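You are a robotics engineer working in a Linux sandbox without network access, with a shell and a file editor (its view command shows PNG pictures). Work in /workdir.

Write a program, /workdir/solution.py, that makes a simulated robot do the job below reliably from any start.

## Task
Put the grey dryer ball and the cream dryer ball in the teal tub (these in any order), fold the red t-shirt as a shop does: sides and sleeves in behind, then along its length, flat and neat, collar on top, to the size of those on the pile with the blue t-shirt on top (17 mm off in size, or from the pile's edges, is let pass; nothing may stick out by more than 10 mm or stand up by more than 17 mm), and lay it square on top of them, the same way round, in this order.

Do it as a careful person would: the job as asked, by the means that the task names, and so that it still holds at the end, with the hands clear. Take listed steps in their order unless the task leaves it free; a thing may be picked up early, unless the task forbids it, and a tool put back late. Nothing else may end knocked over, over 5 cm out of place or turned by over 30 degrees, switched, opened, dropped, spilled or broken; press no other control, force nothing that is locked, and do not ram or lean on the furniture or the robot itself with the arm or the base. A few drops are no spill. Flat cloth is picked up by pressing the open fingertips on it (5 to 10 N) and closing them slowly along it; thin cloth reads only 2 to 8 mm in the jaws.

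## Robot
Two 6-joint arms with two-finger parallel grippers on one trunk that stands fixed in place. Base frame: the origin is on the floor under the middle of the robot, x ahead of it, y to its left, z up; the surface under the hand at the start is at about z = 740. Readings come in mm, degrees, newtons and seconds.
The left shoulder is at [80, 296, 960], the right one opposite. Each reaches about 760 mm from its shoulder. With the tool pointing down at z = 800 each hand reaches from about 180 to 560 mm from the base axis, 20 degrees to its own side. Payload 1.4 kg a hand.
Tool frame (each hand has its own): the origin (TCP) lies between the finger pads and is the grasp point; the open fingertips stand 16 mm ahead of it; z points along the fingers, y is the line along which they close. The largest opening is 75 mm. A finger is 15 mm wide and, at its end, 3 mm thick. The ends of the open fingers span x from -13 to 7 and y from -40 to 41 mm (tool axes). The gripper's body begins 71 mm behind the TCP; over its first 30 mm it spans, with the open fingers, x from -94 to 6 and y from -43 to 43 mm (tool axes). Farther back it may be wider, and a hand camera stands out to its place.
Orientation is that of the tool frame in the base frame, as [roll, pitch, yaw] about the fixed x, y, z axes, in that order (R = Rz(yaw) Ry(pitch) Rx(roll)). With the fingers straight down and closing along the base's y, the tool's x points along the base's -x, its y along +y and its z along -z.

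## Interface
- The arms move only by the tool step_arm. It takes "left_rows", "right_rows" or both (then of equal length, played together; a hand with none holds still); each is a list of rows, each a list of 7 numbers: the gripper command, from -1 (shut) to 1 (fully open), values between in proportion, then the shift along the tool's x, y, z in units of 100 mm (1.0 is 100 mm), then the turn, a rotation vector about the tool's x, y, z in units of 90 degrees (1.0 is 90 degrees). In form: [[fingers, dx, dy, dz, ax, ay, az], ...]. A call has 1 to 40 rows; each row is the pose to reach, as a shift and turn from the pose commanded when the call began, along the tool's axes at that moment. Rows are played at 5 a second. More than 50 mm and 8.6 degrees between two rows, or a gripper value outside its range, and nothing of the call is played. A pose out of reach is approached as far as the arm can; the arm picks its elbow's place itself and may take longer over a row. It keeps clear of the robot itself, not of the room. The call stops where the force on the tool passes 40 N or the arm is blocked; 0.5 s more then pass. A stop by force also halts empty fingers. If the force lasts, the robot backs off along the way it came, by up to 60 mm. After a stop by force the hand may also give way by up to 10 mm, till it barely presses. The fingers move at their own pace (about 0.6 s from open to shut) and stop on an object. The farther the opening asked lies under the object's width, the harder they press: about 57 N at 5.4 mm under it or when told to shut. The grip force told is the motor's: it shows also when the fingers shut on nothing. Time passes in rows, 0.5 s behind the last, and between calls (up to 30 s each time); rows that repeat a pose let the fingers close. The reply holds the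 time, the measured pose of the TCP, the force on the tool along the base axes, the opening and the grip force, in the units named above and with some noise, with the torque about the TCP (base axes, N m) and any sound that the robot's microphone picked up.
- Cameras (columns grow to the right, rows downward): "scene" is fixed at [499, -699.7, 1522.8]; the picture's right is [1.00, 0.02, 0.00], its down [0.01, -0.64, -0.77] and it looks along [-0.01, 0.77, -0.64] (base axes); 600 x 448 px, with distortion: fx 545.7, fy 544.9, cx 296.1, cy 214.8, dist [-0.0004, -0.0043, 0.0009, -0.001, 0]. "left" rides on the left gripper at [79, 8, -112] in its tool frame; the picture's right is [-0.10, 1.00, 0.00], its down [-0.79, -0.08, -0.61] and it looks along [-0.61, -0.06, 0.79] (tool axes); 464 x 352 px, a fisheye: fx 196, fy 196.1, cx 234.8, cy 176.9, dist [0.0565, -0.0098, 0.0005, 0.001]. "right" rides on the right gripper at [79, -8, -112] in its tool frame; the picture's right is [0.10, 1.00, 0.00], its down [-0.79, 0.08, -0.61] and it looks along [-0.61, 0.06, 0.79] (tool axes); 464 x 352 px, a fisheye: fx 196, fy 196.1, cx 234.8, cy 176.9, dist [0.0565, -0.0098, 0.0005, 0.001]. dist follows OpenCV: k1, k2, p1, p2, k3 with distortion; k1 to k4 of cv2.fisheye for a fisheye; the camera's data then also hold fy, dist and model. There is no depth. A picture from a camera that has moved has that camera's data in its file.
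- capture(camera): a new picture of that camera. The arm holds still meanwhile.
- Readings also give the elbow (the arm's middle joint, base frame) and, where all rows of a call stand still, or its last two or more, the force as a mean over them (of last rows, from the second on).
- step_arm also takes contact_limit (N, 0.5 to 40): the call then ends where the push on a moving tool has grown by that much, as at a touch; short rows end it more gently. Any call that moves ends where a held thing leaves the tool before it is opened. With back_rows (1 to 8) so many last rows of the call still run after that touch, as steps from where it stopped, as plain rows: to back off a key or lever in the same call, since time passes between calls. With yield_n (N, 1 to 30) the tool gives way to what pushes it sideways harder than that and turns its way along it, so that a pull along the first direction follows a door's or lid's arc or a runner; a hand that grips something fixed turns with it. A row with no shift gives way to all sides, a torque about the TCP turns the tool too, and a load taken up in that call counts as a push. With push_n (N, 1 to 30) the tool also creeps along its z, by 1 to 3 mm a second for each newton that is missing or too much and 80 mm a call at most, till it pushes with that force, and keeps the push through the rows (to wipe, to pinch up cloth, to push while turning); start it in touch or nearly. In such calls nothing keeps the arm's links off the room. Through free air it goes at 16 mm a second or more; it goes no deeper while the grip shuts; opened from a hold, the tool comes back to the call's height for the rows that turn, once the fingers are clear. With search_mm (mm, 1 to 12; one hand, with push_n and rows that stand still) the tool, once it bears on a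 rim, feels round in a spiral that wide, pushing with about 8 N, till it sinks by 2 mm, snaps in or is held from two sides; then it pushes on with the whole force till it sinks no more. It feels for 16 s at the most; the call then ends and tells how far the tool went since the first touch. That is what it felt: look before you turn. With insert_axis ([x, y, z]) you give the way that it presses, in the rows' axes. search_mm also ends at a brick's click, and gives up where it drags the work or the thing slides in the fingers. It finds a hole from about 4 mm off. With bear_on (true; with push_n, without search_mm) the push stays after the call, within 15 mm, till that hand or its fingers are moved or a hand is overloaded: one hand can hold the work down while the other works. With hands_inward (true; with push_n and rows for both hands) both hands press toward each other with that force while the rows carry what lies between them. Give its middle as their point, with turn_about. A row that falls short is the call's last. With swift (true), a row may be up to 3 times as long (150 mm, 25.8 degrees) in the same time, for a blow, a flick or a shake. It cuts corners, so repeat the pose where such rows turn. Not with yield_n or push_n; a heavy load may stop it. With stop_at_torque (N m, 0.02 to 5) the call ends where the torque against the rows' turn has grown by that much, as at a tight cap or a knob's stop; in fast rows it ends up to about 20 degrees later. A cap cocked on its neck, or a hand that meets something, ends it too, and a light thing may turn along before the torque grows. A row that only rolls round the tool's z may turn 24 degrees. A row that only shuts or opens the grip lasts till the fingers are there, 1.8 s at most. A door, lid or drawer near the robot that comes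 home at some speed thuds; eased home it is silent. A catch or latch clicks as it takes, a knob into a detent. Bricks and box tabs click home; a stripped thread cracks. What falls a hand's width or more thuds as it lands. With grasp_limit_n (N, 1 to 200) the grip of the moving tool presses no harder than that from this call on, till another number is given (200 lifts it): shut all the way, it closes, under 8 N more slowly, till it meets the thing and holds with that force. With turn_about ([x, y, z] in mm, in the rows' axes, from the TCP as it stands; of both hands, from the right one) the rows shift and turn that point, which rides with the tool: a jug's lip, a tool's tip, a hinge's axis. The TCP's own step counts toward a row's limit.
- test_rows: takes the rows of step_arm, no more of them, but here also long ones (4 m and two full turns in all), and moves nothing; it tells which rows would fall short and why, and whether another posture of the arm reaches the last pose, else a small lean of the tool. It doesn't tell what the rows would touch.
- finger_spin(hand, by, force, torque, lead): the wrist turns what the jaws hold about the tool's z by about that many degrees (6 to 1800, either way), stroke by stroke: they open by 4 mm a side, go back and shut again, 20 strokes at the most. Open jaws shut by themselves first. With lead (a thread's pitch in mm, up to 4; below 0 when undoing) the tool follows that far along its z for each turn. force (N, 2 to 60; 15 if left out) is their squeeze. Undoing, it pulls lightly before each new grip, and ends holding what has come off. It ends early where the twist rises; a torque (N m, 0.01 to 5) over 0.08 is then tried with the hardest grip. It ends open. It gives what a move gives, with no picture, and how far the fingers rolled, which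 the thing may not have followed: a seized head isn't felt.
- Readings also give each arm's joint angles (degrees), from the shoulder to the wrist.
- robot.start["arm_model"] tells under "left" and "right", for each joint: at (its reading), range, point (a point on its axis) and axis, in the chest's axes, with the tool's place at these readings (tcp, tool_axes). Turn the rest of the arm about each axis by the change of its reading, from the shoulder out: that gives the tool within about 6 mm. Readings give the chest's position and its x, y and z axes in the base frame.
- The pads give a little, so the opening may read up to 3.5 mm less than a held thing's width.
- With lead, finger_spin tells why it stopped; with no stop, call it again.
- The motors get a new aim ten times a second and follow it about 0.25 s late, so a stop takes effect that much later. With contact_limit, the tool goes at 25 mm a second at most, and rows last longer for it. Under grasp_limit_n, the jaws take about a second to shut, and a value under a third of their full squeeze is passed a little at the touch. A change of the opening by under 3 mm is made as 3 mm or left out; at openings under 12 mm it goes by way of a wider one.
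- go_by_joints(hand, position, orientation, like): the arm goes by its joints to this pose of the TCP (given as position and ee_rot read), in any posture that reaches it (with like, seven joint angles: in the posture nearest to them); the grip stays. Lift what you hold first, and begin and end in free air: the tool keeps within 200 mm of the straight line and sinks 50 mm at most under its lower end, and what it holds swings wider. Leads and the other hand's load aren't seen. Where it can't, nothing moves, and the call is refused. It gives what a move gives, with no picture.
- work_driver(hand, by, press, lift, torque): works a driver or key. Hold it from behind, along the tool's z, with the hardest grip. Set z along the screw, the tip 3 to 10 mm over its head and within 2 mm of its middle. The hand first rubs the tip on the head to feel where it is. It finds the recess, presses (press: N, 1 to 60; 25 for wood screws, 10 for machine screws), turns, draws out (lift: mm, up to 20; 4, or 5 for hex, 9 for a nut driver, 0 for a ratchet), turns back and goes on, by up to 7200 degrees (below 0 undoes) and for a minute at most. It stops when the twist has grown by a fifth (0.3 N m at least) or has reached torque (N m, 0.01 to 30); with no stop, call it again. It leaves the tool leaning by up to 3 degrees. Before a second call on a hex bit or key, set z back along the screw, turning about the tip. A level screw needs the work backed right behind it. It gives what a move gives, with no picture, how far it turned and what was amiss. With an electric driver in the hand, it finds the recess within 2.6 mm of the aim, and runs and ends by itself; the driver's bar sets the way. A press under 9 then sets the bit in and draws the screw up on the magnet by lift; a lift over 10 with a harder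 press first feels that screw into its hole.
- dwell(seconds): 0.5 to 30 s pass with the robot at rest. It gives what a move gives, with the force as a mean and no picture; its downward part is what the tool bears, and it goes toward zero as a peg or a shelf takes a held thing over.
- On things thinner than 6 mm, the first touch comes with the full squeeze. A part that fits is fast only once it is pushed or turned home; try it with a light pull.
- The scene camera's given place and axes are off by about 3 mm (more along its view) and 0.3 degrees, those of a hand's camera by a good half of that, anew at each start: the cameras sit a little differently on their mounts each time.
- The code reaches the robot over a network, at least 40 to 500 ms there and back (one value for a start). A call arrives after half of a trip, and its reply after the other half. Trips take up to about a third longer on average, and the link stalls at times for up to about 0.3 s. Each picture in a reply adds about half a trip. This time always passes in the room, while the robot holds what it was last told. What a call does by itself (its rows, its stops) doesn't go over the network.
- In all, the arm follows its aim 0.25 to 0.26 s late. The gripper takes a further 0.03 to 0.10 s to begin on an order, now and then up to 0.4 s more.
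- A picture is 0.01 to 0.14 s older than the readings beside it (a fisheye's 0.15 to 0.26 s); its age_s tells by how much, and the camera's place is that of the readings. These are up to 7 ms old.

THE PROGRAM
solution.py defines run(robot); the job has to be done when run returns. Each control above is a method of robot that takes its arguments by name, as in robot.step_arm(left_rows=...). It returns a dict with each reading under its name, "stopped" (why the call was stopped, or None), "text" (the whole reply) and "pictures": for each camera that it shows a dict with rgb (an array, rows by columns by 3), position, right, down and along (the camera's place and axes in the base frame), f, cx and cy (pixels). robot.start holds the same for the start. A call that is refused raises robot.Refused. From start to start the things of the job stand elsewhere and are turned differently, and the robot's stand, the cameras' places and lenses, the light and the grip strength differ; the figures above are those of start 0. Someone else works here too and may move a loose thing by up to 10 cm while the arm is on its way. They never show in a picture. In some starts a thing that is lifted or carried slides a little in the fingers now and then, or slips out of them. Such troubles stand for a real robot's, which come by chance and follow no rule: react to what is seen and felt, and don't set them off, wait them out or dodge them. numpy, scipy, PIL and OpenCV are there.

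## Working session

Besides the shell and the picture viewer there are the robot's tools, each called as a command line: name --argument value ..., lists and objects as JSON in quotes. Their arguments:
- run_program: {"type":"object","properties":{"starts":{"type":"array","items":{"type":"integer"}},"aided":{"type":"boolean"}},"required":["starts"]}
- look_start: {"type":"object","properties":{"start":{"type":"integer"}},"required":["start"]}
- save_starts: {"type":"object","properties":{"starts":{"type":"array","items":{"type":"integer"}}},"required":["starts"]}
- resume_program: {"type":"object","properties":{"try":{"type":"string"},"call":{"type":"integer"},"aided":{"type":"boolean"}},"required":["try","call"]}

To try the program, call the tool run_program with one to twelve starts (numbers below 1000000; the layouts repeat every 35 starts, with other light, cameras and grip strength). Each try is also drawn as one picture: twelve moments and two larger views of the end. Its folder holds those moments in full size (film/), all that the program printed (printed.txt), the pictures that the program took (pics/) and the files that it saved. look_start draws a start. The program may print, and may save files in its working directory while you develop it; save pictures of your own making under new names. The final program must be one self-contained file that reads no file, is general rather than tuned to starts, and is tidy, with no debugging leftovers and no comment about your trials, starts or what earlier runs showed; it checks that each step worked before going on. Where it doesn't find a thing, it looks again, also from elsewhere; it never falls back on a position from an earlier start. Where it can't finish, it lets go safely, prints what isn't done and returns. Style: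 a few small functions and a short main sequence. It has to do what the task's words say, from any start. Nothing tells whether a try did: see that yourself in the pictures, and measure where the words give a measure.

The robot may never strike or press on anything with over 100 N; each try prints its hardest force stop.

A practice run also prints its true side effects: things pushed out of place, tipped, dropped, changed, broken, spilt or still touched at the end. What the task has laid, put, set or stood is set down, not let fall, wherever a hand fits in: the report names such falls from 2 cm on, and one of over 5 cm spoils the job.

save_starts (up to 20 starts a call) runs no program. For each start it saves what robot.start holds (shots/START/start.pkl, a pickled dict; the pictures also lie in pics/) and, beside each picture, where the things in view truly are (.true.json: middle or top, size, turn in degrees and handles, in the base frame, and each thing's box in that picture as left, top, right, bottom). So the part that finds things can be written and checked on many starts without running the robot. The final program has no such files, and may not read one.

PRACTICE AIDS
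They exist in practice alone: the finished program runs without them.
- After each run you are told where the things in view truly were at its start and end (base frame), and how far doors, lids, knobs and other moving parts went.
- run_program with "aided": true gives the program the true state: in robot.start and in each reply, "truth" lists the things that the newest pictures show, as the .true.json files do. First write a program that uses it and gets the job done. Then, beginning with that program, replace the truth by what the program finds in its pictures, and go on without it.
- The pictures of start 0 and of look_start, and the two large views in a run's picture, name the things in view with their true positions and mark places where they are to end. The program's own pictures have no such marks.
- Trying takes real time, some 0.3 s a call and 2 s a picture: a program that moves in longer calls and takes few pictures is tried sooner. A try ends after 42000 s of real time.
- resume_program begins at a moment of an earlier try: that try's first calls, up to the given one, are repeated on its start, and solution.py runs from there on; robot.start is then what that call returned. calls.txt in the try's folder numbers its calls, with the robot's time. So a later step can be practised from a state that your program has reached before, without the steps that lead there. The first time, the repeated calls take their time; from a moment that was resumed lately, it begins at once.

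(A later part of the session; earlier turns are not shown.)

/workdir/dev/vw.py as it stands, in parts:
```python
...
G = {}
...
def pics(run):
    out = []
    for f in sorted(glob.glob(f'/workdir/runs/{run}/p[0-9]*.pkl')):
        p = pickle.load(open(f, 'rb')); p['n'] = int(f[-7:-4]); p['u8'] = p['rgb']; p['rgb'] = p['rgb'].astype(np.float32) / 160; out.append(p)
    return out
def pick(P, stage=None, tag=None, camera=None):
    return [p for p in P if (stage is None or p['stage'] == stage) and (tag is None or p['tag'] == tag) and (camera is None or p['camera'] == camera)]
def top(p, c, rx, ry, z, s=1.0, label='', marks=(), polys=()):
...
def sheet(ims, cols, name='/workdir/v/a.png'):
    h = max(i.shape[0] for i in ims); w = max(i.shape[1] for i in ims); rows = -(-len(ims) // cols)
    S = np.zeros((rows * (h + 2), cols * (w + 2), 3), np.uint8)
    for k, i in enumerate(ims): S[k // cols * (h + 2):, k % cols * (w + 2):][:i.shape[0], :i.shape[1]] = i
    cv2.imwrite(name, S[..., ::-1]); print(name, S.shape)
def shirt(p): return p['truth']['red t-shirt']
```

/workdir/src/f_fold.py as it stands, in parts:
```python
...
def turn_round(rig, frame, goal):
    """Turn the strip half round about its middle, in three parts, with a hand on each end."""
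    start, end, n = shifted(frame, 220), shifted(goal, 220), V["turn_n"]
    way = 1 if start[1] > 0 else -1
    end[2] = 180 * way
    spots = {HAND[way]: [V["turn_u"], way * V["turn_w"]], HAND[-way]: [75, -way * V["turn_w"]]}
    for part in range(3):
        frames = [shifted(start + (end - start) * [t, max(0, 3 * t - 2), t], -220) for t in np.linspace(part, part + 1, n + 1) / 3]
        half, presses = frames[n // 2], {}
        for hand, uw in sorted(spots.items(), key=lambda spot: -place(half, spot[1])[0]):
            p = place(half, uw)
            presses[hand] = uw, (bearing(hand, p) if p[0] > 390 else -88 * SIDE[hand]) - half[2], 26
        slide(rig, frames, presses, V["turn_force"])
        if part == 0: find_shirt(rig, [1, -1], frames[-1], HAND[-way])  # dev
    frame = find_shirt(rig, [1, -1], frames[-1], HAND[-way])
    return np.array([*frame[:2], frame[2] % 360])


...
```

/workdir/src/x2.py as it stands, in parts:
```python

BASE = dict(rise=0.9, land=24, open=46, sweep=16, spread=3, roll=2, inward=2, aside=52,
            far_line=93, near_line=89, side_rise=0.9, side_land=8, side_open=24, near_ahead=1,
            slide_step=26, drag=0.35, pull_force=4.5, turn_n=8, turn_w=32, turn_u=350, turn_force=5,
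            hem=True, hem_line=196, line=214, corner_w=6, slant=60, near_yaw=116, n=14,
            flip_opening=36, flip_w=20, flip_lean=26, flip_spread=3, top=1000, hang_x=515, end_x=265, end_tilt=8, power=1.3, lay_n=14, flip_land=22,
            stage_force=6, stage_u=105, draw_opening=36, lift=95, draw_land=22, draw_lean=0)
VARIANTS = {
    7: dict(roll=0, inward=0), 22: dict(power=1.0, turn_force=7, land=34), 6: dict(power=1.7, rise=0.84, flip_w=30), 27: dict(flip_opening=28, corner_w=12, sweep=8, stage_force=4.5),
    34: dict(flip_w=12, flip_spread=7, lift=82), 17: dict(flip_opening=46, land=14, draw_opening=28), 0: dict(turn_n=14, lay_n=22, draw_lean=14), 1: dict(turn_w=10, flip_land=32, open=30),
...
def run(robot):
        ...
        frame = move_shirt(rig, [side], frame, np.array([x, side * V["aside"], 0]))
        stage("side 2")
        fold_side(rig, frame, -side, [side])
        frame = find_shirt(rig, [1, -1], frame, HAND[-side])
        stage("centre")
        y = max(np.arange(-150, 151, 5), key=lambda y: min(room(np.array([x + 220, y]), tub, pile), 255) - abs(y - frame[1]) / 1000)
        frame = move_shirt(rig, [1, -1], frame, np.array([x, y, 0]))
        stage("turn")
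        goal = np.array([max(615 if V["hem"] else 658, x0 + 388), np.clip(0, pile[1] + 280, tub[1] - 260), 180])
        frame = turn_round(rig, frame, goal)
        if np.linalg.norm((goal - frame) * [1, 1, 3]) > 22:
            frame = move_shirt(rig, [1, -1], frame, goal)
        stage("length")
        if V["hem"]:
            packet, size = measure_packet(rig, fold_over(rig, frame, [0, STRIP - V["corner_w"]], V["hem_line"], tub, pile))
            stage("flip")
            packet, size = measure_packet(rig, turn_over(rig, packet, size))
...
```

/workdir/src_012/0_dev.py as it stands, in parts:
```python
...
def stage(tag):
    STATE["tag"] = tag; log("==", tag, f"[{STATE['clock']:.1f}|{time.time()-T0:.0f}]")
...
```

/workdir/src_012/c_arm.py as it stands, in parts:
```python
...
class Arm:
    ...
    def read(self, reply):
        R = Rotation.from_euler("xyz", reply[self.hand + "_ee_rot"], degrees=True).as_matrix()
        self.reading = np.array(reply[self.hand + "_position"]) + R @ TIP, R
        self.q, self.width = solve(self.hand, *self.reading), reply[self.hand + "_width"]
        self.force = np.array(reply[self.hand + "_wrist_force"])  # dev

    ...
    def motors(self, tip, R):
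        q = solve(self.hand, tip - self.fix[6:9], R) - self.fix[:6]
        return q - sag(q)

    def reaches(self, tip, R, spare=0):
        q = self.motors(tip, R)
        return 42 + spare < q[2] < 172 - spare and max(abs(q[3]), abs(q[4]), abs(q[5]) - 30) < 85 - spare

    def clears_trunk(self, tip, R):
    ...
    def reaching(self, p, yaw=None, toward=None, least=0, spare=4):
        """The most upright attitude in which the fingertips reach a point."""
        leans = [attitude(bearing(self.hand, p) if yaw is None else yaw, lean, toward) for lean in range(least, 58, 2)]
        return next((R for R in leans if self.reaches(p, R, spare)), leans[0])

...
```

```bash
cd /workdir && sed -i 's/else -88 \* SIDE\[hand\]/else -95 * SIDE[hand]/' src/f_fold.py && sed -i 's/turn_u=350/turn_u=338/; s/max(615 if/max(626 if/; s/flip_lean=26/flip_lean=30/; s/flip_w=30/flip_w=26/; s/spread=3, roll/spread=5, roll/' src/x2.py && ./build.sh x2.py && time SOFT=1 SEED=3 python dev/fake2.py 7 22 6 27 34 17 0 1 29 14 20 33 | grep -v "back\|tilt\|slant" | sed -E "s/\('(balls|flat|side .|slide)', '[a-z]*', '[a-z ]*'\): -?[0-9]*,? ?//g"
```

```text
7 time 403
    {('turn', 'l', 'plate'): 7}
22 time 413
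    {('turn', 'r', 'plate'): -4, ('flip', 'l', 'camfloor'): -6, ('draw', 'r', 'tip fold'): -55}
6 time 412
    {('turn', 'l', 'plate'): 0, ('length', 'bodies'): 44, ('length', 'finger', 'finger'): 129, ('flip', 'finger', 'finger'): 126, ('flip', 'bodies'): 49, ('draw', 'r', 'tip fold'): -70}
    side 2  OUT OF RANGE right [250.  105.5 786. ] [57.9 73.2 35.8 81.9  7.3 54.7]
27 time 416
    {('turn', 'r', 'plate'): 5, ('length', 'bodies'): 29, ('length', 'finger', 'finger'): 116, ('draw', 'r', 'tip fold'): -66}
34 time 405
    {('flip', 'r', 'camfloor'): 0, ('draw', 'r', 'tip fold'): 20}
17 time 414
    {('length', 'bodies'): 52, ('draw', 'r', 'tip fold'): 20}
0 time 410
    {('length', 'l', 'camfloor'): -2, ('length', 'bodies'): 33, ('length', 'finger', 'finger'): 128, ('draw', 'r', 'tip fold'): 18}
1 time 408
    {('length', 'bodies'): 25, ('length', 'finger', 'finger'): 122, ('flip', 'finger', 'finger'): 123, ('flip', 'bodies'): 50, ('draw', 'r', 'tip fold'): -60}
29 time 378
    {('centre', 'finger', 'cam'): 124, ('length', 'bodies'): 21, ('length', 'finger', 'finger'): 119, ('length', 'r', 'plate'): -2, ('length', 'l', 'plate'): 0, ('draw', 'r', 'tip fold'): 17}
14 time 416
    {('side 1', 'bodies'): 55, ('turn', 'l', 'camfloor'): -15, ('length', 'bodies'): 2, ('length', 'l', 'camfloor'): -13, ('length', 'r', 'camfloor'): -3, ('length', 'finger', 'finger'): 118, ('behind', 'r', 'camfloor'): -20, ('draw', 'r', 'tip fold'): -78}
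    side 1  OUT OF RANGE left [571.5 108.7 773.6] [-21.8  74.   30.2  61.7  10.1 -20.1]
    side 1  OUT OF RANGE left [ 571.5 -110.   807.3] [-36.9  81.2  14.1  87.7   3.8 -36.1]
    side 1  OUT OF RANGE left [493.6 -95.5 824.9] [-40.   78.6  14.1  90.2   3.8 -39.2]
    draw  OUT OF RANGE right [ 526.5 -472.4  835. ] [-23.8  65.3  35.5  79.   -0.7  58.2]
20 time 387
    {('length', 'bodies'): 30}
33 time 419
    {('length', 'bodies'): 45, ('length', 'finger', 'finger'): 127, ('behind', 'r', 'camfloor'): -9}
real	0m34.419s
user	0m34.269s
sys	0m0.196s
```

```bash
cd /workdir && python - <<'E'
p='src/c_arm.py'; s=open(p).read()
s=s.replace('''        return next((R for R in leans if self.reaches(p, R, spare)), leans[0])''','''        return max(leans, key=lambda R: min(self.leeway(p, R), spare))''')
s=s.replace('''    def reaches(self, tip, R, spare=0):
        q = self.motors(tip, R)
        return 42 + spare < q[2] < 172 - spare and max(abs(q[3]), abs(q[4]), abs(q[5]) - 30) < 85 - spare
''','''    def leeway(self, tip, R):
        """Degrees to the nearest end of a joint's safe range; below zero beyond it."""
        q = self.motors(tip, R)
        return min(q[2] - 42, 172 - q[2], 85 - abs(q[3]), 85 - abs(q[4]), 115 - abs(q[5]))

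    def reaches(self, tip, R, spare=0):
        return self.leeway(tip, R) >= spare
''')
open(p,'w').write(s)
E
./build.sh x2.py && SOFT=1 SEED=3 python dev/fake2.py 14 29 0 | grep -v "back\|tilt" | sed -E "s/\('(balls|flat|slide)', '[a-z]*', '[a-z ]*'\): -?[0-9]*,? ?//g"; cp -r src src_013
```

```text
14 time 415
    {('side 1', 'fore', 'fore'): 121, ('side 1', 'cam', 'hand'): 124, ('side 2', 'fore', 'fore'): 122, ('side 2', 'hand', 'cam'): 130, ('turn', 'l', 'camfloor'): -15, ('length', 'bodies'): 2, ('length', 'l', 'camfloor'): -13, ('length', 'r', 'camfloor'): -3, ('length', 'finger', 'finger'): 118, ('behind', 'r', 'camfloor'): -20, ('draw', 'r', 'tip fold'): -78}
    length  slant left 20 46.0
    length  slant right 28 42.0
    draw  OUT OF RANGE right [ 526.5 -472.4  835. ] [-23.8  65.3  35.5  79.   -0.7  58.2]
29 time 378
    {('side 1', 'fore', 'fore'): 121, ('side 1', 'cam', 'hand'): 103, ('side 1', 'cam', 'finger'): 132, ('side 2', 'fore', 'fore'): 121, ('side 2', 'hand', 'cam'): 108, ('side 2', 'finger', 'cam'): 133, ('centre', 'finger', 'cam'): 124, ('length', 'bodies'): 21, ('length', 'finger', 'finger'): 119, ('length', 'r', 'plate'): -2, ('length', 'l', 'plate'): 0, ('draw', 'r', 'tip fold'): 17}
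    length  slant left 20 44.0
    length  slant right 48 42.0
0 time 410
    {('side 1', 'hand', 'cam'): 133, ('side 2', 'fore', 'fore'): 132, ('side 2', 'cam', 'hand'): 117, ('side 2', 'cam', 'finger'): 129, ('length', 'l', 'camfloor'): -2, ('length', 'bodies'): 33, ('length', 'finger', 'finger'): 128, ('draw', 'r', 'tip fold'): 18}
    length  slant left 32 42.0
    length  slant right 40 42.0
```

run_program --starts '[77,127,111,132,139,122,105,106,134,119,125,138]' --aided true

```text
start 77: the program ran to its end; ended at 413 s after 184 calls; force stops 1, the hardest at 40 N; side effects: none; picture: runs/013_start77/film.png
truly, at the start (base frame, mm): grey dryer ball middle [384.0, 302.0, 764.0], turned -61.0 degrees; teal tub top [470.0, 430.0, 744.0], turned -90.0 degrees; cream dryer ball middle [579.0, -287.0, 764.0], turned 124.0 degrees; red t-shirt middle [456.0, 80.0, 742.0], its own corners (two of the hem, then the upper outer ends) [[225.0, -87.0, 742.0], [225.0, 246.0, 742.0], [571.0, 332.0, 743.0], [571.0, -172.0, 743.0]], the middle of its top edge [659.0, 80.0, 742.0], 100% lying open; folded blue t-shirt middle [334.0, -280.0, 771.0], turned -91.0 degrees; folded yellow t-shirt middle [333.0, -278.0, 750.0], turned -93.0 degrees; teal tub middle [470.0, 430.0, 762.0], turned -90.0 degrees
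truly, at the end (base frame, mm): grey dryer ball middle [497.0, 429.0, 769.0], turned -62.0 degrees; teal tub top [470.0, 430.0, 744.0], turned -90.0 degrees; cream dryer ball middle [423.0, 431.0, 768.0], turned -157.0 degrees; red t-shirt middle [341.0, -277.0, 791.0], its own corners (two of the hem, then the upper outer ends) [[400.0, -202.0, 787.0], [376.0, -352.0, 787.0], [418.0, -259.0, 783.0], [427.0, -289.0, 786.0]], the middle of its top edge [460.0, -290.0, 746.0], 34% lying open; folded blue t-shirt middle [334.0, -280.0, 771.0], turned -91.0 degrees; folded yellow t-shirt middle [333.0, -278.0, 750.0], turned -93.0 degrees; teal tub middle [470.0, 430.0, 762.0], turned -90.0 degrees

start 127: the program ran to its end; ended at 460 s after 203 calls; force stops 0; side effects: none; picture: runs/013_start127/film.png
truly, at the start (base frame, mm): grey dryer ball middle [432.0, 159.0, 764.0], turned -87.0 degrees; teal tub top [470.0, 280.0, 744.0], turned -90.0 degrees; cream dryer ball middle [599.0, -388.0, 764.0], turned -55.0 degrees; red t-shirt middle [456.0, -70.0, 742.0], its own corners (two of the hem, then the upper outer ends) [[224.0, -237.0, 742.0], [225.0, 96.0, 742.0], [571.0, 182.0, 743.0], [571.0, -323.0, 743.0]], the middle of its top edge [659.0, -70.0, 742.0], 100% lying open; folded blue t-shirt middle [328.0, -426.0, 771.0], turned -89.0 degrees; folded yellow t-shirt middle [327.0, -423.0, 750.0], turned -92.0 degrees; teal tub middle [470.0, 280.0, 762.0], turned -90.0 degrees
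truly, at the end (base frame, mm): grey dryer ball middle [518.0, 282.0, 768.0], turned -42.0 degrees; teal tub top [470.0, 280.0, 744.0], turned -90.0 degrees; cream dryer ball middle [419.0, 279.0, 769.0], turned 34.0 degrees; red t-shirt middle [318.0, -435.0, 793.0], its own corners (two of the hem, then the upper outer ends) [[392.0, -393.0, 786.0], [369.0, -485.0, 787.0], [404.0, -404.0, 793.0], [361.0, -480.0, 790.0]], the middle of its top edge [451.0, -443.0, 772.0], 31% lying open; folded blue t-shirt middle [328.0, -426.0, 771.0], turned -89.0 degrees; folded yellow t-shirt middle [327.0, -423.0, 750.0], turned -92.0 degrees; teal tub middle [470.0, 280.0, 762.0], turned -90.0 degrees

start 111: the program ran to its end; ended at 461 s after 196 calls; force stops 0; side effects: none; picture: runs/013_start111/film.png
truly, at the start (base frame, mm): grey dryer ball middle [321.0, 271.0, 764.0], turned -123.0 degrees; teal tub top [470.0, 380.0, 744.0], turned -90.0 degrees; cream dryer ball middle [573.0, -299.0, 764.0], turned 51.0 degrees; red t-shirt middle [456.0, 30.0, 742.0], its own corners (two of the hem, then the upper outer ends) [[224.0, -137.0, 742.0], [225.0, 196.0, 742.0], [571.0, 282.0, 743.0], [571.0, -223.0, 743.0]], the middle of its top edge [659.0, 30.0, 742.0], 100% lying open; folded blue t-shirt middle [336.0, -343.0, 771.0], turned -86.0 degrees; folded yellow t-shirt middle [337.0, -338.0, 750.0], turned -89.0 degrees; teal tub middle [470.0, 380.0, 762.0], turned -90.0 degrees
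truly, at the end (base frame, mm): grey dryer ball middle [520.0, 381.0, 768.0], turned -116.0 degrees; teal tub top [470.0, 380.0, 744.0], turned -90.0 degrees; cream dryer ball middle [424.0, 380.0, 768.0], turned 131.0 degrees; red t-shirt middle [348.0, -332.0, 792.0], its own corners (two of the hem, then the upper outer ends) [[362.0, -240.0, 785.0], [426.0, -370.0, 788.0], [430.0, -277.0, 788.0], [413.0, -384.0, 803.0]], the middle of its top edge [462.0, -310.0, 746.0], 29% lying open; folded blue t-shirt middle [336.0, -343.0, 771.0], turned -86.0 degrees; folded yellow t-shirt middle [337.0, -338.0, 750.0], turned -89.0 degrees; teal tub middle [470.0, 380.0, 762.0], turned -90.0 degrees

start 132: the program ran to its end; ended at 544 s after 191 calls; force stops 0; side effects: none; picture: runs/013_start132/film.png
truly, at the start (base frame, mm): grey dryer ball middle [372.0, 171.0, 764.0], turned -69.0 degrees; teal tub top [470.0, 280.0, 744.0], turned -90.0 degrees; cream dryer ball middle [623.0, -522.0, 764.0], turned 90.0 degrees; red t-shirt middle [456.0, -70.0, 742.0], its own corners (two of the hem, then the upper outer ends) [[224.0, -237.0, 742.0], [225.0, 96.0, 742.0], [571.0, 182.0, 743.0], [571.0, -323.0, 743.0]], the middle of its top edge [659.0, -70.0, 742.0], 100% lying open; folded blue t-shirt middle [333.0, -407.0, 771.0], turned -90.0 degrees; folded yellow t-shirt middle [331.0, -404.0, 750.0], turned -92.0 degrees; teal tub middle [470.0, 280.0, 762.0], turned -90.0 degrees
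truly, at the end (base frame, mm): grey dryer ball middle [513.0, 281.0, 768.0], turned -22.0 degrees; cream dryer ball middle [422.0, 279.0, 769.0], turned -172.0 degrees; red t-shirt middle [332.0, -413.0, 789.0], its own corners (two of the hem, then the upper outer ends) [[408.0, -352.0, 785.0], [372.0, -523.0, 747.0], [415.0, -435.0, 765.0], [390.0, -440.0, 784.0]], the middle of its top edge [447.0, -427.0, 746.0], 32% lying open; folded blue t-shirt middle [295.0, -405.0, 771.0], turned -94.0 degrees; folded yellow t-shirt middle [331.0, -404.0, 750.0], turned -92.0 degrees; teal tub middle [470.0, 280.0, 762.0], turned -90.0 degrees

start 139: the program ran to its end; ended at 448 s after 196 calls; force stops 0; side effects: none; picture: runs/013_start139/film.png
truly, at the start (base frame, mm): grey dryer ball middle [381.0, 307.0, 764.0], turned -101.0 degrees; teal tub top [470.0, 430.0, 744.0], turned -90.0 degrees; cream dryer ball middle [596.0, -221.0, 764.0], turned -157.0 degrees; red t-shirt middle [456.0, 80.0, 742.0], its own corners (two of the hem, then the upper outer ends) [[224.0, -87.0, 742.0], [225.0, 246.0, 742.0], [571.0, 332.0, 743.0], [571.0, -173.0, 743.0]], the middle of its top edge [659.0, 80.0, 742.0], 100% lying open; folded blue t-shirt middle [340.0, -261.0, 771.0], turned -90.0 degrees; folded yellow t-shirt middle [338.0, -259.0, 750.0], turned -92.0 degrees; teal tub middle [470.0, 430.0, 762.0], turned -90.0 degrees
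truly, at the end (base frame, mm): grey dryer ball middle [521.0, 433.0, 769.0], turned -100.0 degrees; teal tub top [470.0, 430.0, 744.0], turned -90.0 degrees; cream dryer ball middle [423.0, 431.0, 768.0], turned -87.0 degrees; red t-shirt middle [333.0, -262.0, 792.0], its own corners (two of the hem, then the upper outer ends) [[398.0, -173.0, 788.0], [399.0, -342.0, 786.0], [409.0, -234.0, 784.0], [416.0, -264.0, 787.0]], the middle of its top edge [455.0, -268.0, 758.0], 32% lying open; folded blue t-shirt middle [330.0, -261.0, 771.0], turned -89.0 degrees; teal tub middle [470.0, 430.0, 762.0], turned -90.0 degrees; folded yellow t-shirt middle [337.0, -259.0, 750.0], turned -92.0 degrees

start 122: the program ran to its end; ended at 418 s after 182 calls; force stops 0; side effects: none; picture: runs/013_start122/film.png
truly, at the start (base frame, mm): grey dryer ball middle [296.0, 147.0, 764.0], turned -125.0 degrees; teal tub top [470.0, 280.0, 744.0], turned -90.0 degrees; cream dryer ball middle [619.0, -357.0, 764.0], turned -89.0 degrees; red t-shirt middle [456.0, -70.0, 742.0], its own corners (two of the hem, then the upper outer ends) [[224.0, -237.0, 742.0], [225.0, 96.0, 742.0], [571.0, 182.0, 743.0], [571.0, -323.0, 743.0]], the middle of its top edge [659.0, -70.0, 742.0], 100% lying open; folded blue t-shirt middle [336.0, -433.0, 771.0], turned -87.0 degrees; folded yellow t-shirt middle [335.0, -429.0, 750.0], turned -90.0 degrees; teal tub middle [470.0, 280.0, 762.0], turned -90.0 degrees
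truly, at the end (base frame, mm): grey dryer ball middle [423.0, 279.0, 768.0], turned -93.0 degrees; teal tub top [470.0, 280.0, 744.0], turned -90.0 degrees; cream dryer ball middle [520.0, 280.0, 769.0], turned -8.0 degrees; red t-shirt middle [351.0, -433.0, 792.0], its own corners (two of the hem, then the upper outer ends) [[424.0, -387.0, 786.0], [403.0, -509.0, 790.0], [404.0, -370.0, 798.0], [403.0, -486.0, 785.0]], the middle of its top edge [465.0, -432.0, 748.0], 30% lying open; folded blue t-shirt middle [334.0, -433.0, 771.0], turned -88.0 degrees; folded yellow t-shirt middle [335.0, -429.0, 750.0], turned -90.0 degrees; teal tub middle [470.0, 280.0, 762.0], turned -90.0 degrees

start 105: the program ran to its end; ended at 200 s after 107 calls; force stops 0; side effects: wr tee is still touched; picture: runs/013_start105/film.png
truly, at the start (base frame, mm): grey dryer ball middle [389.0, 312.0, 764.0], turned -107.0 degrees; teal tub top [520.0, 430.0, 744.0], turned -90.0 degrees; cream dryer ball middle [704.0, -203.0, 764.0], turned -145.0 degrees; red t-shirt middle [506.0, 80.0, 742.0], its own corners (two of the hem, then the upper outer ends) [[274.0, -87.0, 742.0], [275.0, 246.0, 742.0], [621.0, 332.0, 743.0], [621.0, -173.0, 743.0]], the middle of its top edge [709.0, 80.0, 742.0], 100% lying open; folded blue t-shirt middle [383.0, -317.0, 771.0], turned -87.0 degrees; teal tub middle [520.0, 430.0, 762.0], turned -90.0 degrees; folded yellow t-shirt middle [383.0, -313.0, 750.0], turned -89.0 degrees
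truly, at the end (base frame, mm): grey dryer ball middle [562.0, 432.0, 768.0], turned -109.0 degrees; teal tub top [520.0, 430.0, 744.0], turned -90.0 degrees; cream dryer ball middle [479.0, 436.0, 769.0], turned -57.0 degrees; red t-shirt middle [472.0, 77.0, 743.0], its own corners (two of the hem, then the upper outer ends) [[245.0, -58.0, 742.0], [246.0, 246.0, 742.0], [596.0, 324.0, 742.0], [505.0, -89.0, 756.0]], the middle of its top edge [675.0, 68.0, 742.0], 99% lying open; folded blue t-shirt middle [383.0, -317.0, 771.0], turned -87.0 degrees; folded yellow t-shirt middle [383.0, -313.0, 750.0], turned -89.0 degrees
TROUBLE the cloth could not be pinched side 1

start 106: the program ran to its end; ended at 437 s after 186 calls; force stops 0; side effects: wr tee is still touched; picture: runs/013_start106/film.png
truly, at the start (base frame, mm): grey dryer ball middle [312.0, 242.0, 764.0], turned -113.0 degrees; teal tub top [420.0, 380.0, 744.0], turned -90.0 degrees; cream dryer ball middle [564.0, -354.0, 764.0], turned 56.0 degrees; red t-shirt middle [406.0, 30.0, 742.0], its own corners (two of the hem, then the upper outer ends) [[175.0, -137.0, 742.0], [175.0, 196.0, 742.0], [521.0, 282.0, 743.0], [521.0, -222.0, 743.0]], the middle of its top edge [609.0, 30.0, 742.0], 100% lying open; folded blue t-shirt middle [288.0, -333.0, 771.0], turned -89.0 degrees; folded yellow t-shirt middle [286.0, -330.0, 750.0], turned -91.0 degrees; teal tub middle [420.0, 380.0, 762.0], turned -90.0 degrees
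truly, at the end (base frame, mm): grey dryer ball middle [468.0, 379.0, 768.0], turned -101.0 degrees; cream dryer ball middle [371.0, 380.0, 768.0], turned 141.0 degrees; red t-shirt middle [284.0, -340.0, 792.0], its own corners (two of the hem, then the upper outer ends) [[314.0, -236.0, 786.0], [334.0, -417.0, 788.0], [358.0, -304.0, 785.0], [402.0, -350.0, 782.0]], the middle of its top edge [413.0, -375.0, 760.0], 34% lying open; folded blue t-shirt middle [288.0, -333.0, 771.0], turned -89.0 degrees; folded yellow t-shirt middle [286.0, -330.0, 750.0], turned -91.0 degrees; teal tub middle [420.0, 380.0, 762.0], turned -90.0 degrees

start 134: the program ran to its end; ended at 474 s after 176 calls; force stops 0; side effects: none; picture: runs/013_start134/film.png
truly, at the start (base frame, mm): grey dryer ball middle [380.0, 117.0, 764.0], turned -74.0 degrees; teal tub top [420.0, 230.0, 744.0], turned -90.0 degrees; cream dryer ball middle [545.0, -423.0, 764.0], turned -102.0 degrees; red t-shirt middle [406.0, -120.0, 742.0], its own corners (two of the hem, then the upper outer ends) [[174.0, -287.0, 742.0], [175.0, 46.0, 742.0], [521.0, 132.0, 743.0], [521.0, -373.0, 743.0]], the middle of its top edge [609.0, -120.0, 742.0], 100% lying open; teal tub middle [420.0, 230.0, 762.0], turned -90.0 degrees; folded blue t-shirt middle [287.0, -531.0, 771.0], turned -90.0 degrees; folded yellow t-shirt middle [285.0, -529.0, 750.0], turned -93.0 degrees
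truly, at the end (base frame, mm): grey dryer ball middle [468.0, 229.0, 768.0], turned -19.0 degrees; teal tub top [420.0, 230.0, 744.0], turned -90.0 degrees; cream dryer ball middle [370.0, 231.0, 769.0], turned -10.0 degrees; red t-shirt middle [269.0, -533.0, 794.0], its own corners (two of the hem, then the upper outer ends) [[375.0, -512.0, 791.0], [366.0, -567.0, 792.0], [284.0, -511.0, 787.0], [235.0, -450.0, 798.0]], the middle of its top edge [377.0, -561.0, 792.0], 28% lying open; folded blue t-shirt middle [287.0, -531.0, 771.0], turned -90.0 degrees; folded yellow t-shirt middle [285.0, -529.0, 750.0], turned -93.0 degrees; teal tub middle [420.0, 230.0, 762.0], turned -90.0 degrees

start 119: the program ran to its end; ended at 510 s after 192 calls; force stops 0; side effects: none; picture: runs/013_start119/film.png
truly, at the start (base frame, mm): grey dryer ball middle [385.0, 136.0, 764.0], turned -58.0 degrees; teal tub top [520.0, 230.0, 744.0], turned -90.0 degrees; cream dryer ball middle [658.0, -459.0, 764.0], turned -160.0 degrees; red t-shirt middle [506.0, -120.0, 742.0], its own corners (two of the hem, then the upper outer ends) [[274.0, -287.0, 742.0], [275.0, 46.0, 742.0], [621.0, 132.0, 743.0], [621.0, -373.0, 743.0]], the middle of its top edge [709.0, -120.0, 742.0], 100% lying open; folded blue t-shirt middle [391.0, -489.0, 771.0], turned -83.0 degrees; folded yellow t-shirt middle [391.0, -482.0, 750.0], turned -85.0 degrees; teal tub middle [520.0, 230.0, 762.0], turned -90.0 degrees
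truly, at the end (base frame, mm): grey dryer ball middle [570.0, 231.0, 770.0], turned -37.0 degrees; teal tub top [520.0, 230.0, 744.0], turned -90.0 degrees; cream dryer ball middle [473.0, 234.0, 769.0], turned -49.0 degrees; red t-shirt middle [405.0, -486.0, 787.0], its own corners (two of the hem, then the upper outer ends) [[407.0, -371.0, 742.0], [477.0, -578.0, 782.0], [484.0, -449.0, 786.0], [506.0, -425.0, 773.0]], the middle of its top edge [520.0, -471.0, 745.0], 37% lying open; folded blue t-shirt middle [391.0, -489.0, 771.0], turned -83.0 degrees; folded yellow t-shirt middle [391.0, -482.0, 750.0], turned -85.0 degrees; teal tub middle [520.0, 230.0, 762.0], turned -90.0 degrees

start 125: the program ran to its end; ended at 464 s after 178 calls; force stops 0; side effects: wr tee is still touched; picture: runs/013_start125/film.png
truly, at the start (base frame, mm): grey dryer ball middle [279.0, 193.0, 764.0], turned -88.0 degrees; teal tub top [420.0, 330.0, 744.0], turned -90.0 degrees; cream dryer ball middle [476.0, -408.0, 764.0], turned -123.0 degrees; red t-shirt middle [406.0, -20.0, 742.0], its own corners (two of the hem, then the upper outer ends) [[174.0, -187.0, 742.0], [175.0, 146.0, 742.0], [521.0, 232.0, 743.0], [521.0, -273.0, 743.0]], the middle of its top edge [609.0, -20.0, 742.0], 100% lying open; teal tub middle [420.0, 330.0, 762.0], turned -90.0 degrees; folded blue t-shirt middle [284.0, -393.0, 771.0], turned -90.0 degrees; folded yellow t-shirt middle [282.0, -390.0, 750.0], turned -92.0 degrees
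truly, at the end (base frame, mm): grey dryer ball middle [463.0, 331.0, 768.0], turned -58.0 degrees; cream dryer ball middle [374.0, 330.0, 768.0], turned -29.0 degrees; red t-shirt middle [266.0, -391.0, 794.0], its own corners (two of the hem, then the upper outer ends) [[348.0, -362.0, 790.0], [364.0, -414.0, 791.0], [301.0, -343.0, 800.0], [262.0, -381.0, 786.0]], the middle of its top edge [377.0, -392.0, 784.0], 27% lying open; folded blue t-shirt middle [284.0, -393.0, 771.0], turned -90.0 degrees; folded yellow t-shirt middle [282.0, -390.0, 750.0], turned -92.0 degrees; teal tub middle [420.0, 330.0, 762.0], turned -90.0 degrees

start 138: the program ran to its end; ended at 431 s after 184 calls; force stops 0; side effects: none; picture: runs/013_start138/film.png
truly, at the start (base frame, mm): grey dryer ball middle [452.0, 217.0, 764.0], turned -110.0 degrees; teal tub top [520.0, 330.0, 744.0], turned -90.0 degrees; cream dryer ball middle [576.0, -381.0, 764.0], turned -170.0 degrees; red t-shirt middle [506.0, -20.0, 742.0], its own corners (two of the hem, then the upper outer ends) [[274.0, -187.0, 742.0], [275.0, 146.0, 742.0], [621.0, 232.0, 743.0], [621.0, -273.0, 743.0]], the middle of its top edge [709.0, -20.0, 742.0], 100% lying open; folded blue t-shirt middle [384.0, -412.0, 771.0], turned -92.0 degrees; folded yellow t-shirt middle [382.0, -411.0, 750.0], turned -95.0 degrees; teal tub middle [520.0, 330.0, 762.0], turned -90.0 degrees
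truly, at the end (base frame, mm): grey dryer ball middle [475.0, 329.0, 768.0], turned -76.0 degrees; teal tub top [520.0, 330.0, 744.0], turned -90.0 degrees; cream dryer ball middle [552.0, 322.0, 768.0], turned -87.0 degrees; red t-shirt middle [379.0, -411.0, 793.0], its own corners (two of the hem, then the upper outer ends) [[441.0, -335.0, 786.0], [443.0, -491.0, 789.0], [447.0, -369.0, 788.0], [426.0, -456.0, 788.0]], the middle of its top edge [509.0, -407.0, 762.0], 32% lying open; folded blue t-shirt middle [384.0, -412.0, 771.0], turned -92.0 degrees; folded yellow t-shirt middle [382.0, -411.0, 750.0], turned -95.0 degrees; teal tub middle [520.0, 330.0, 762.0], turned -90.0 degrees
```

```bash
cd /workdir && cat > tmp/s3.py <<'E'
"""One row a start: the pictures that measured the shirt after each stage."""
import sys, numpy as np
sys.path.insert(0,'/workdir/dev')
from vw import *
run, starts, stages = sys.argv[1], sys.argv[2].split(','), sys.argv[3].split(',')
cols = int(sys.argv[4]) if len(sys.argv) > 4 else len(stages)
S = float(sys.argv[5]) if len(sys.argv) > 5 else 0.9
ims=[]
for s in starts:
    P = pics(f'{run}_start{s}')
    for st in stages:
        c = pick(P, st, 'measure_packet') or pick(P, st, 'find_shirt')
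        if not c: ims.append(np.zeros((10,10,3),np.uint8)); continue
        p = c[-1]; t = shirt(p); polys=[]; z = 760
        if st in ('draw','fix'):
            z = 800; b = p['truth']['folded blue t-shirt']; polys=[G['place'](np.array([*b['centre'][:2], b['yaw']+90]), G['oblong'](229,189))]
        if p['tag'] == 'find_shirt': ims.append(top(p, t['centre'], 262, 240, 746, S*0.62, f"{s} {st} {t.get('top_z')}"))
        else: ims.append(top(p, t['centre'], 163, 149, z, S, f"{s} {st} {t.get('top_z')}", polys=polys))
sheet(ims, cols)
E
python tmp/s3.py 013 77,127,111,132,139,122,106,119,138,134,125 turn,length,flip,draw 8 0.8; grep "TEXT\|TROUBLE" runs/013_*/log.txt | cut -c1-230
```

```text
/workdir/v/a.png (1572, 1920, 3)
runs/013_start105/log.txt:TROUBLE the cloth could not be pinched
runs/013_start119/log.txt:  TEXT travel/play ['left hand out of reach, approached as far as the arm can: row 17 (row 17: the arm would meet the other arm; short by 6.0 mm and 1.0 degrees)']
runs/013_start127/log.txt:  TEXT slide/play ["right hand out of reach, approached as far as the arm can: row 17 (row 17: the arm would meet the robot's body; short by 5.0 mm and 2.0 degrees)"]
runs/013_start127/log.txt:  TEXT travel/play ['right hand out of reach, approached as far as the arm can: row 2 (row 2: the arm would meet the other arm; short by 13.0 mm and 0.0 degrees)']
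runs/013_start127/log.txt:  TEXT travel/play ['right hand out of reach, approached as far as the arm can: row 1 (row 1: the arm would meet the other arm; short by 13.0 mm and 0.0 degrees)']
runs/013_start127/log.txt:  TEXT travel/play ['right hand out of reach, approached as far as the arm can: row 1 (row 1: the arm would meet the other arm; short by 12.0 mm and 0.0 degrees)']
runs/013_start132/log.txt:  TEXT travel/play ['right hand out of reach, approached as far as the arm can: row 2 (row 2: the arm would meet the other arm; short by 8.0 mm and 0.0 degrees)']
runs/013_start77/log.txt:  TEXT pinch/play ['stopped in row 4 (right hand): the force on the tool passed its limit at 40 N (the readings are from after the stop); the commanded pose is now the measured one']
```

View /workdir/v/a.png

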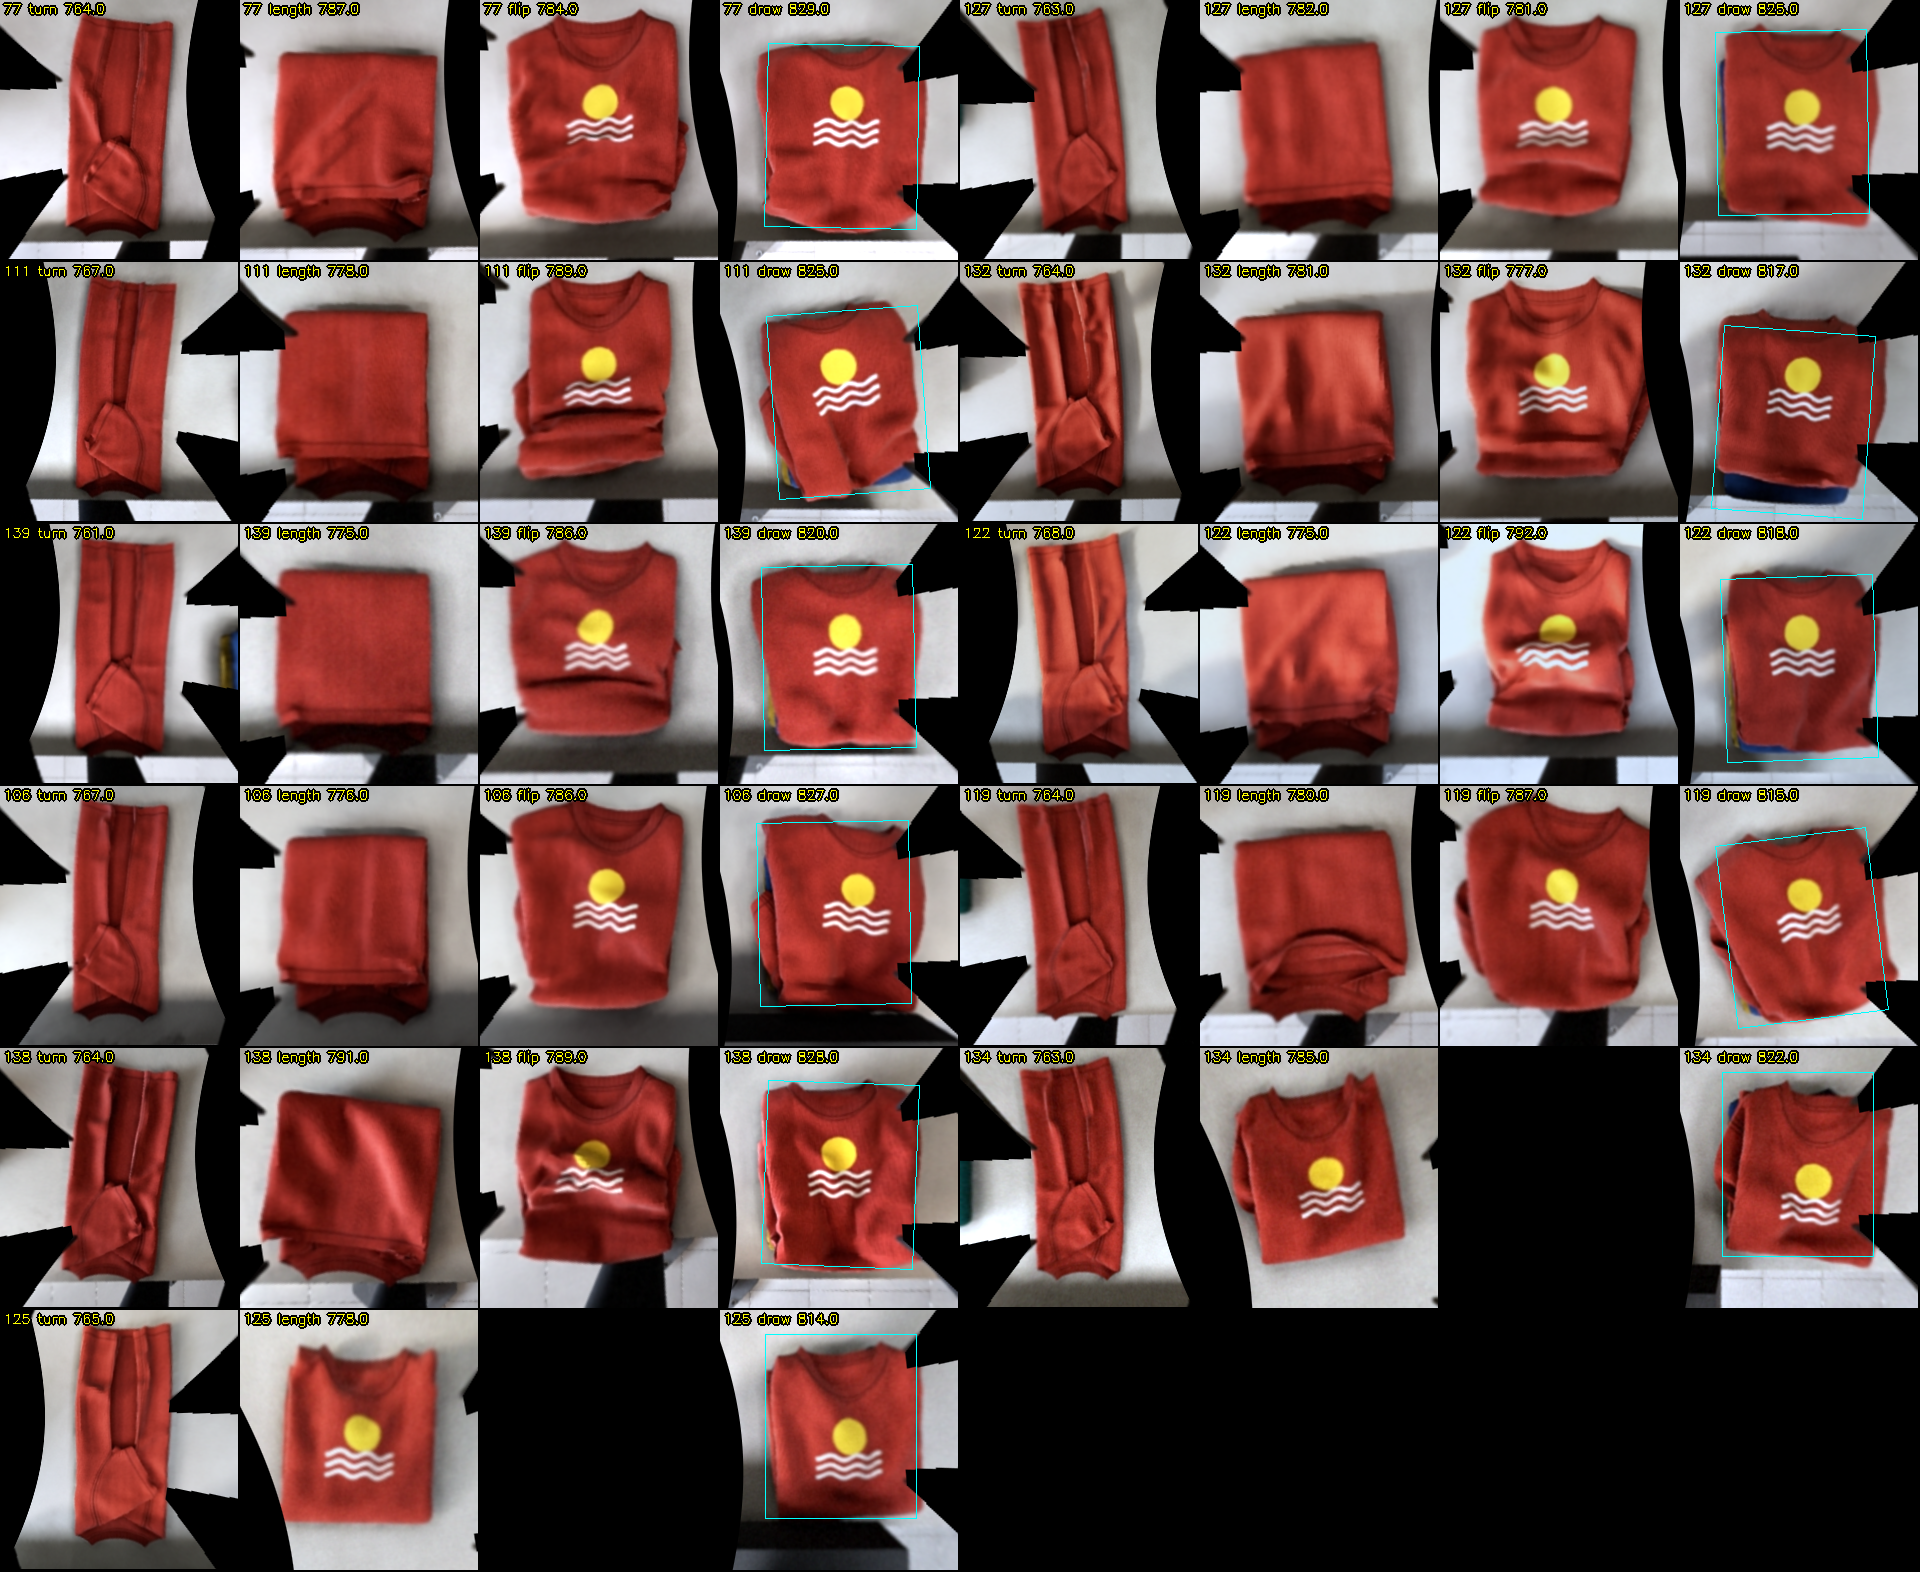

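```bash
cd /workdir; ls; ls src runs dev tmp; wc -l src/*; cat build.sh
```

```text
build.sh
calan.py
calan2.py
calfit.pkl
dev
fr.py
kin.py
log.txt
outline.py
pics
runs
shots
solution.py
src
src_010
src_011
src_012
src_013
start0
tmp
tools.py
v
dev:
e1.py
e2.py
e3.py
e4.py
e5.py
e6.py
e7.py
fake.py
fake2.py
fix7.py
fold.py
lib.py
lib0.py
tops.py
vw.py

runs:
003_start32
004_start10
004_start16
004_start28
005_start10
005_start28
006_start22
006_start25
006_start26
006_start6
006_start9
007_start21
007_start22
007_start27
007_start30
007_start34
007_start7
008_start7
009_start7
010_start0
010_start1
010_start14
010_start17
010_start20
010_start22
010_start27
010_start29
010_start33
010_start34
010_start6
010_start7
011_start35
011_start36
011_start41
011_start42
011_start49
011_start52
011_start55
011_start57
011_start62
011_start64
011_start68
011_start69
012_start103
012_start104
012_start70
012_start71
012_start76
012_start77
012_start84
012_start87
012_start90
012_start92
012_start97
012_start99
013_start105
013_start106
013_start111
013_start119
013_start122
013_start125
013_start127
013_start132
013_start134
013_start138
013_start139
013_start77

src:
0_dev.py
a_geo.py
b_see.py
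c_arm.py
d_cal.py
e_ball.py
f_fold.py
x1.py
x2.py

tmp:
balls.pkl
bb.py
bb2.py
c1.py
calls.pkl
clear.py
f
fix7.txt
log.txt
plan1.py
plate.py
probe.pkl
s1.py
s2.py
s3.py
t.py
t1.py
t2.py
t3.py
t4.py
t5.py
top_a.pkl
top_b.pkl
top_c.pkl
v1.py
v2.py
v3.py
v4.py
v5.py
v6.py
v7.py
v8.py
v9.py
   28 src/0_dev.py
  133 src/a_geo.py
  200 src/b_see.py
  188 src/c_arm.py
  129 src/d_cal.py
  118 src/e_ball.py
  259 src/f_fold.py
   77 src/x1.py
   76 src/x2.py
 1208 total
#!/bin/sh
cd /workdir/src && cat 0_dev.py a_geo.py b_see.py c_arm.py d_cal.py e_ball.py f_fold.py "$@" > ../solution.py
```

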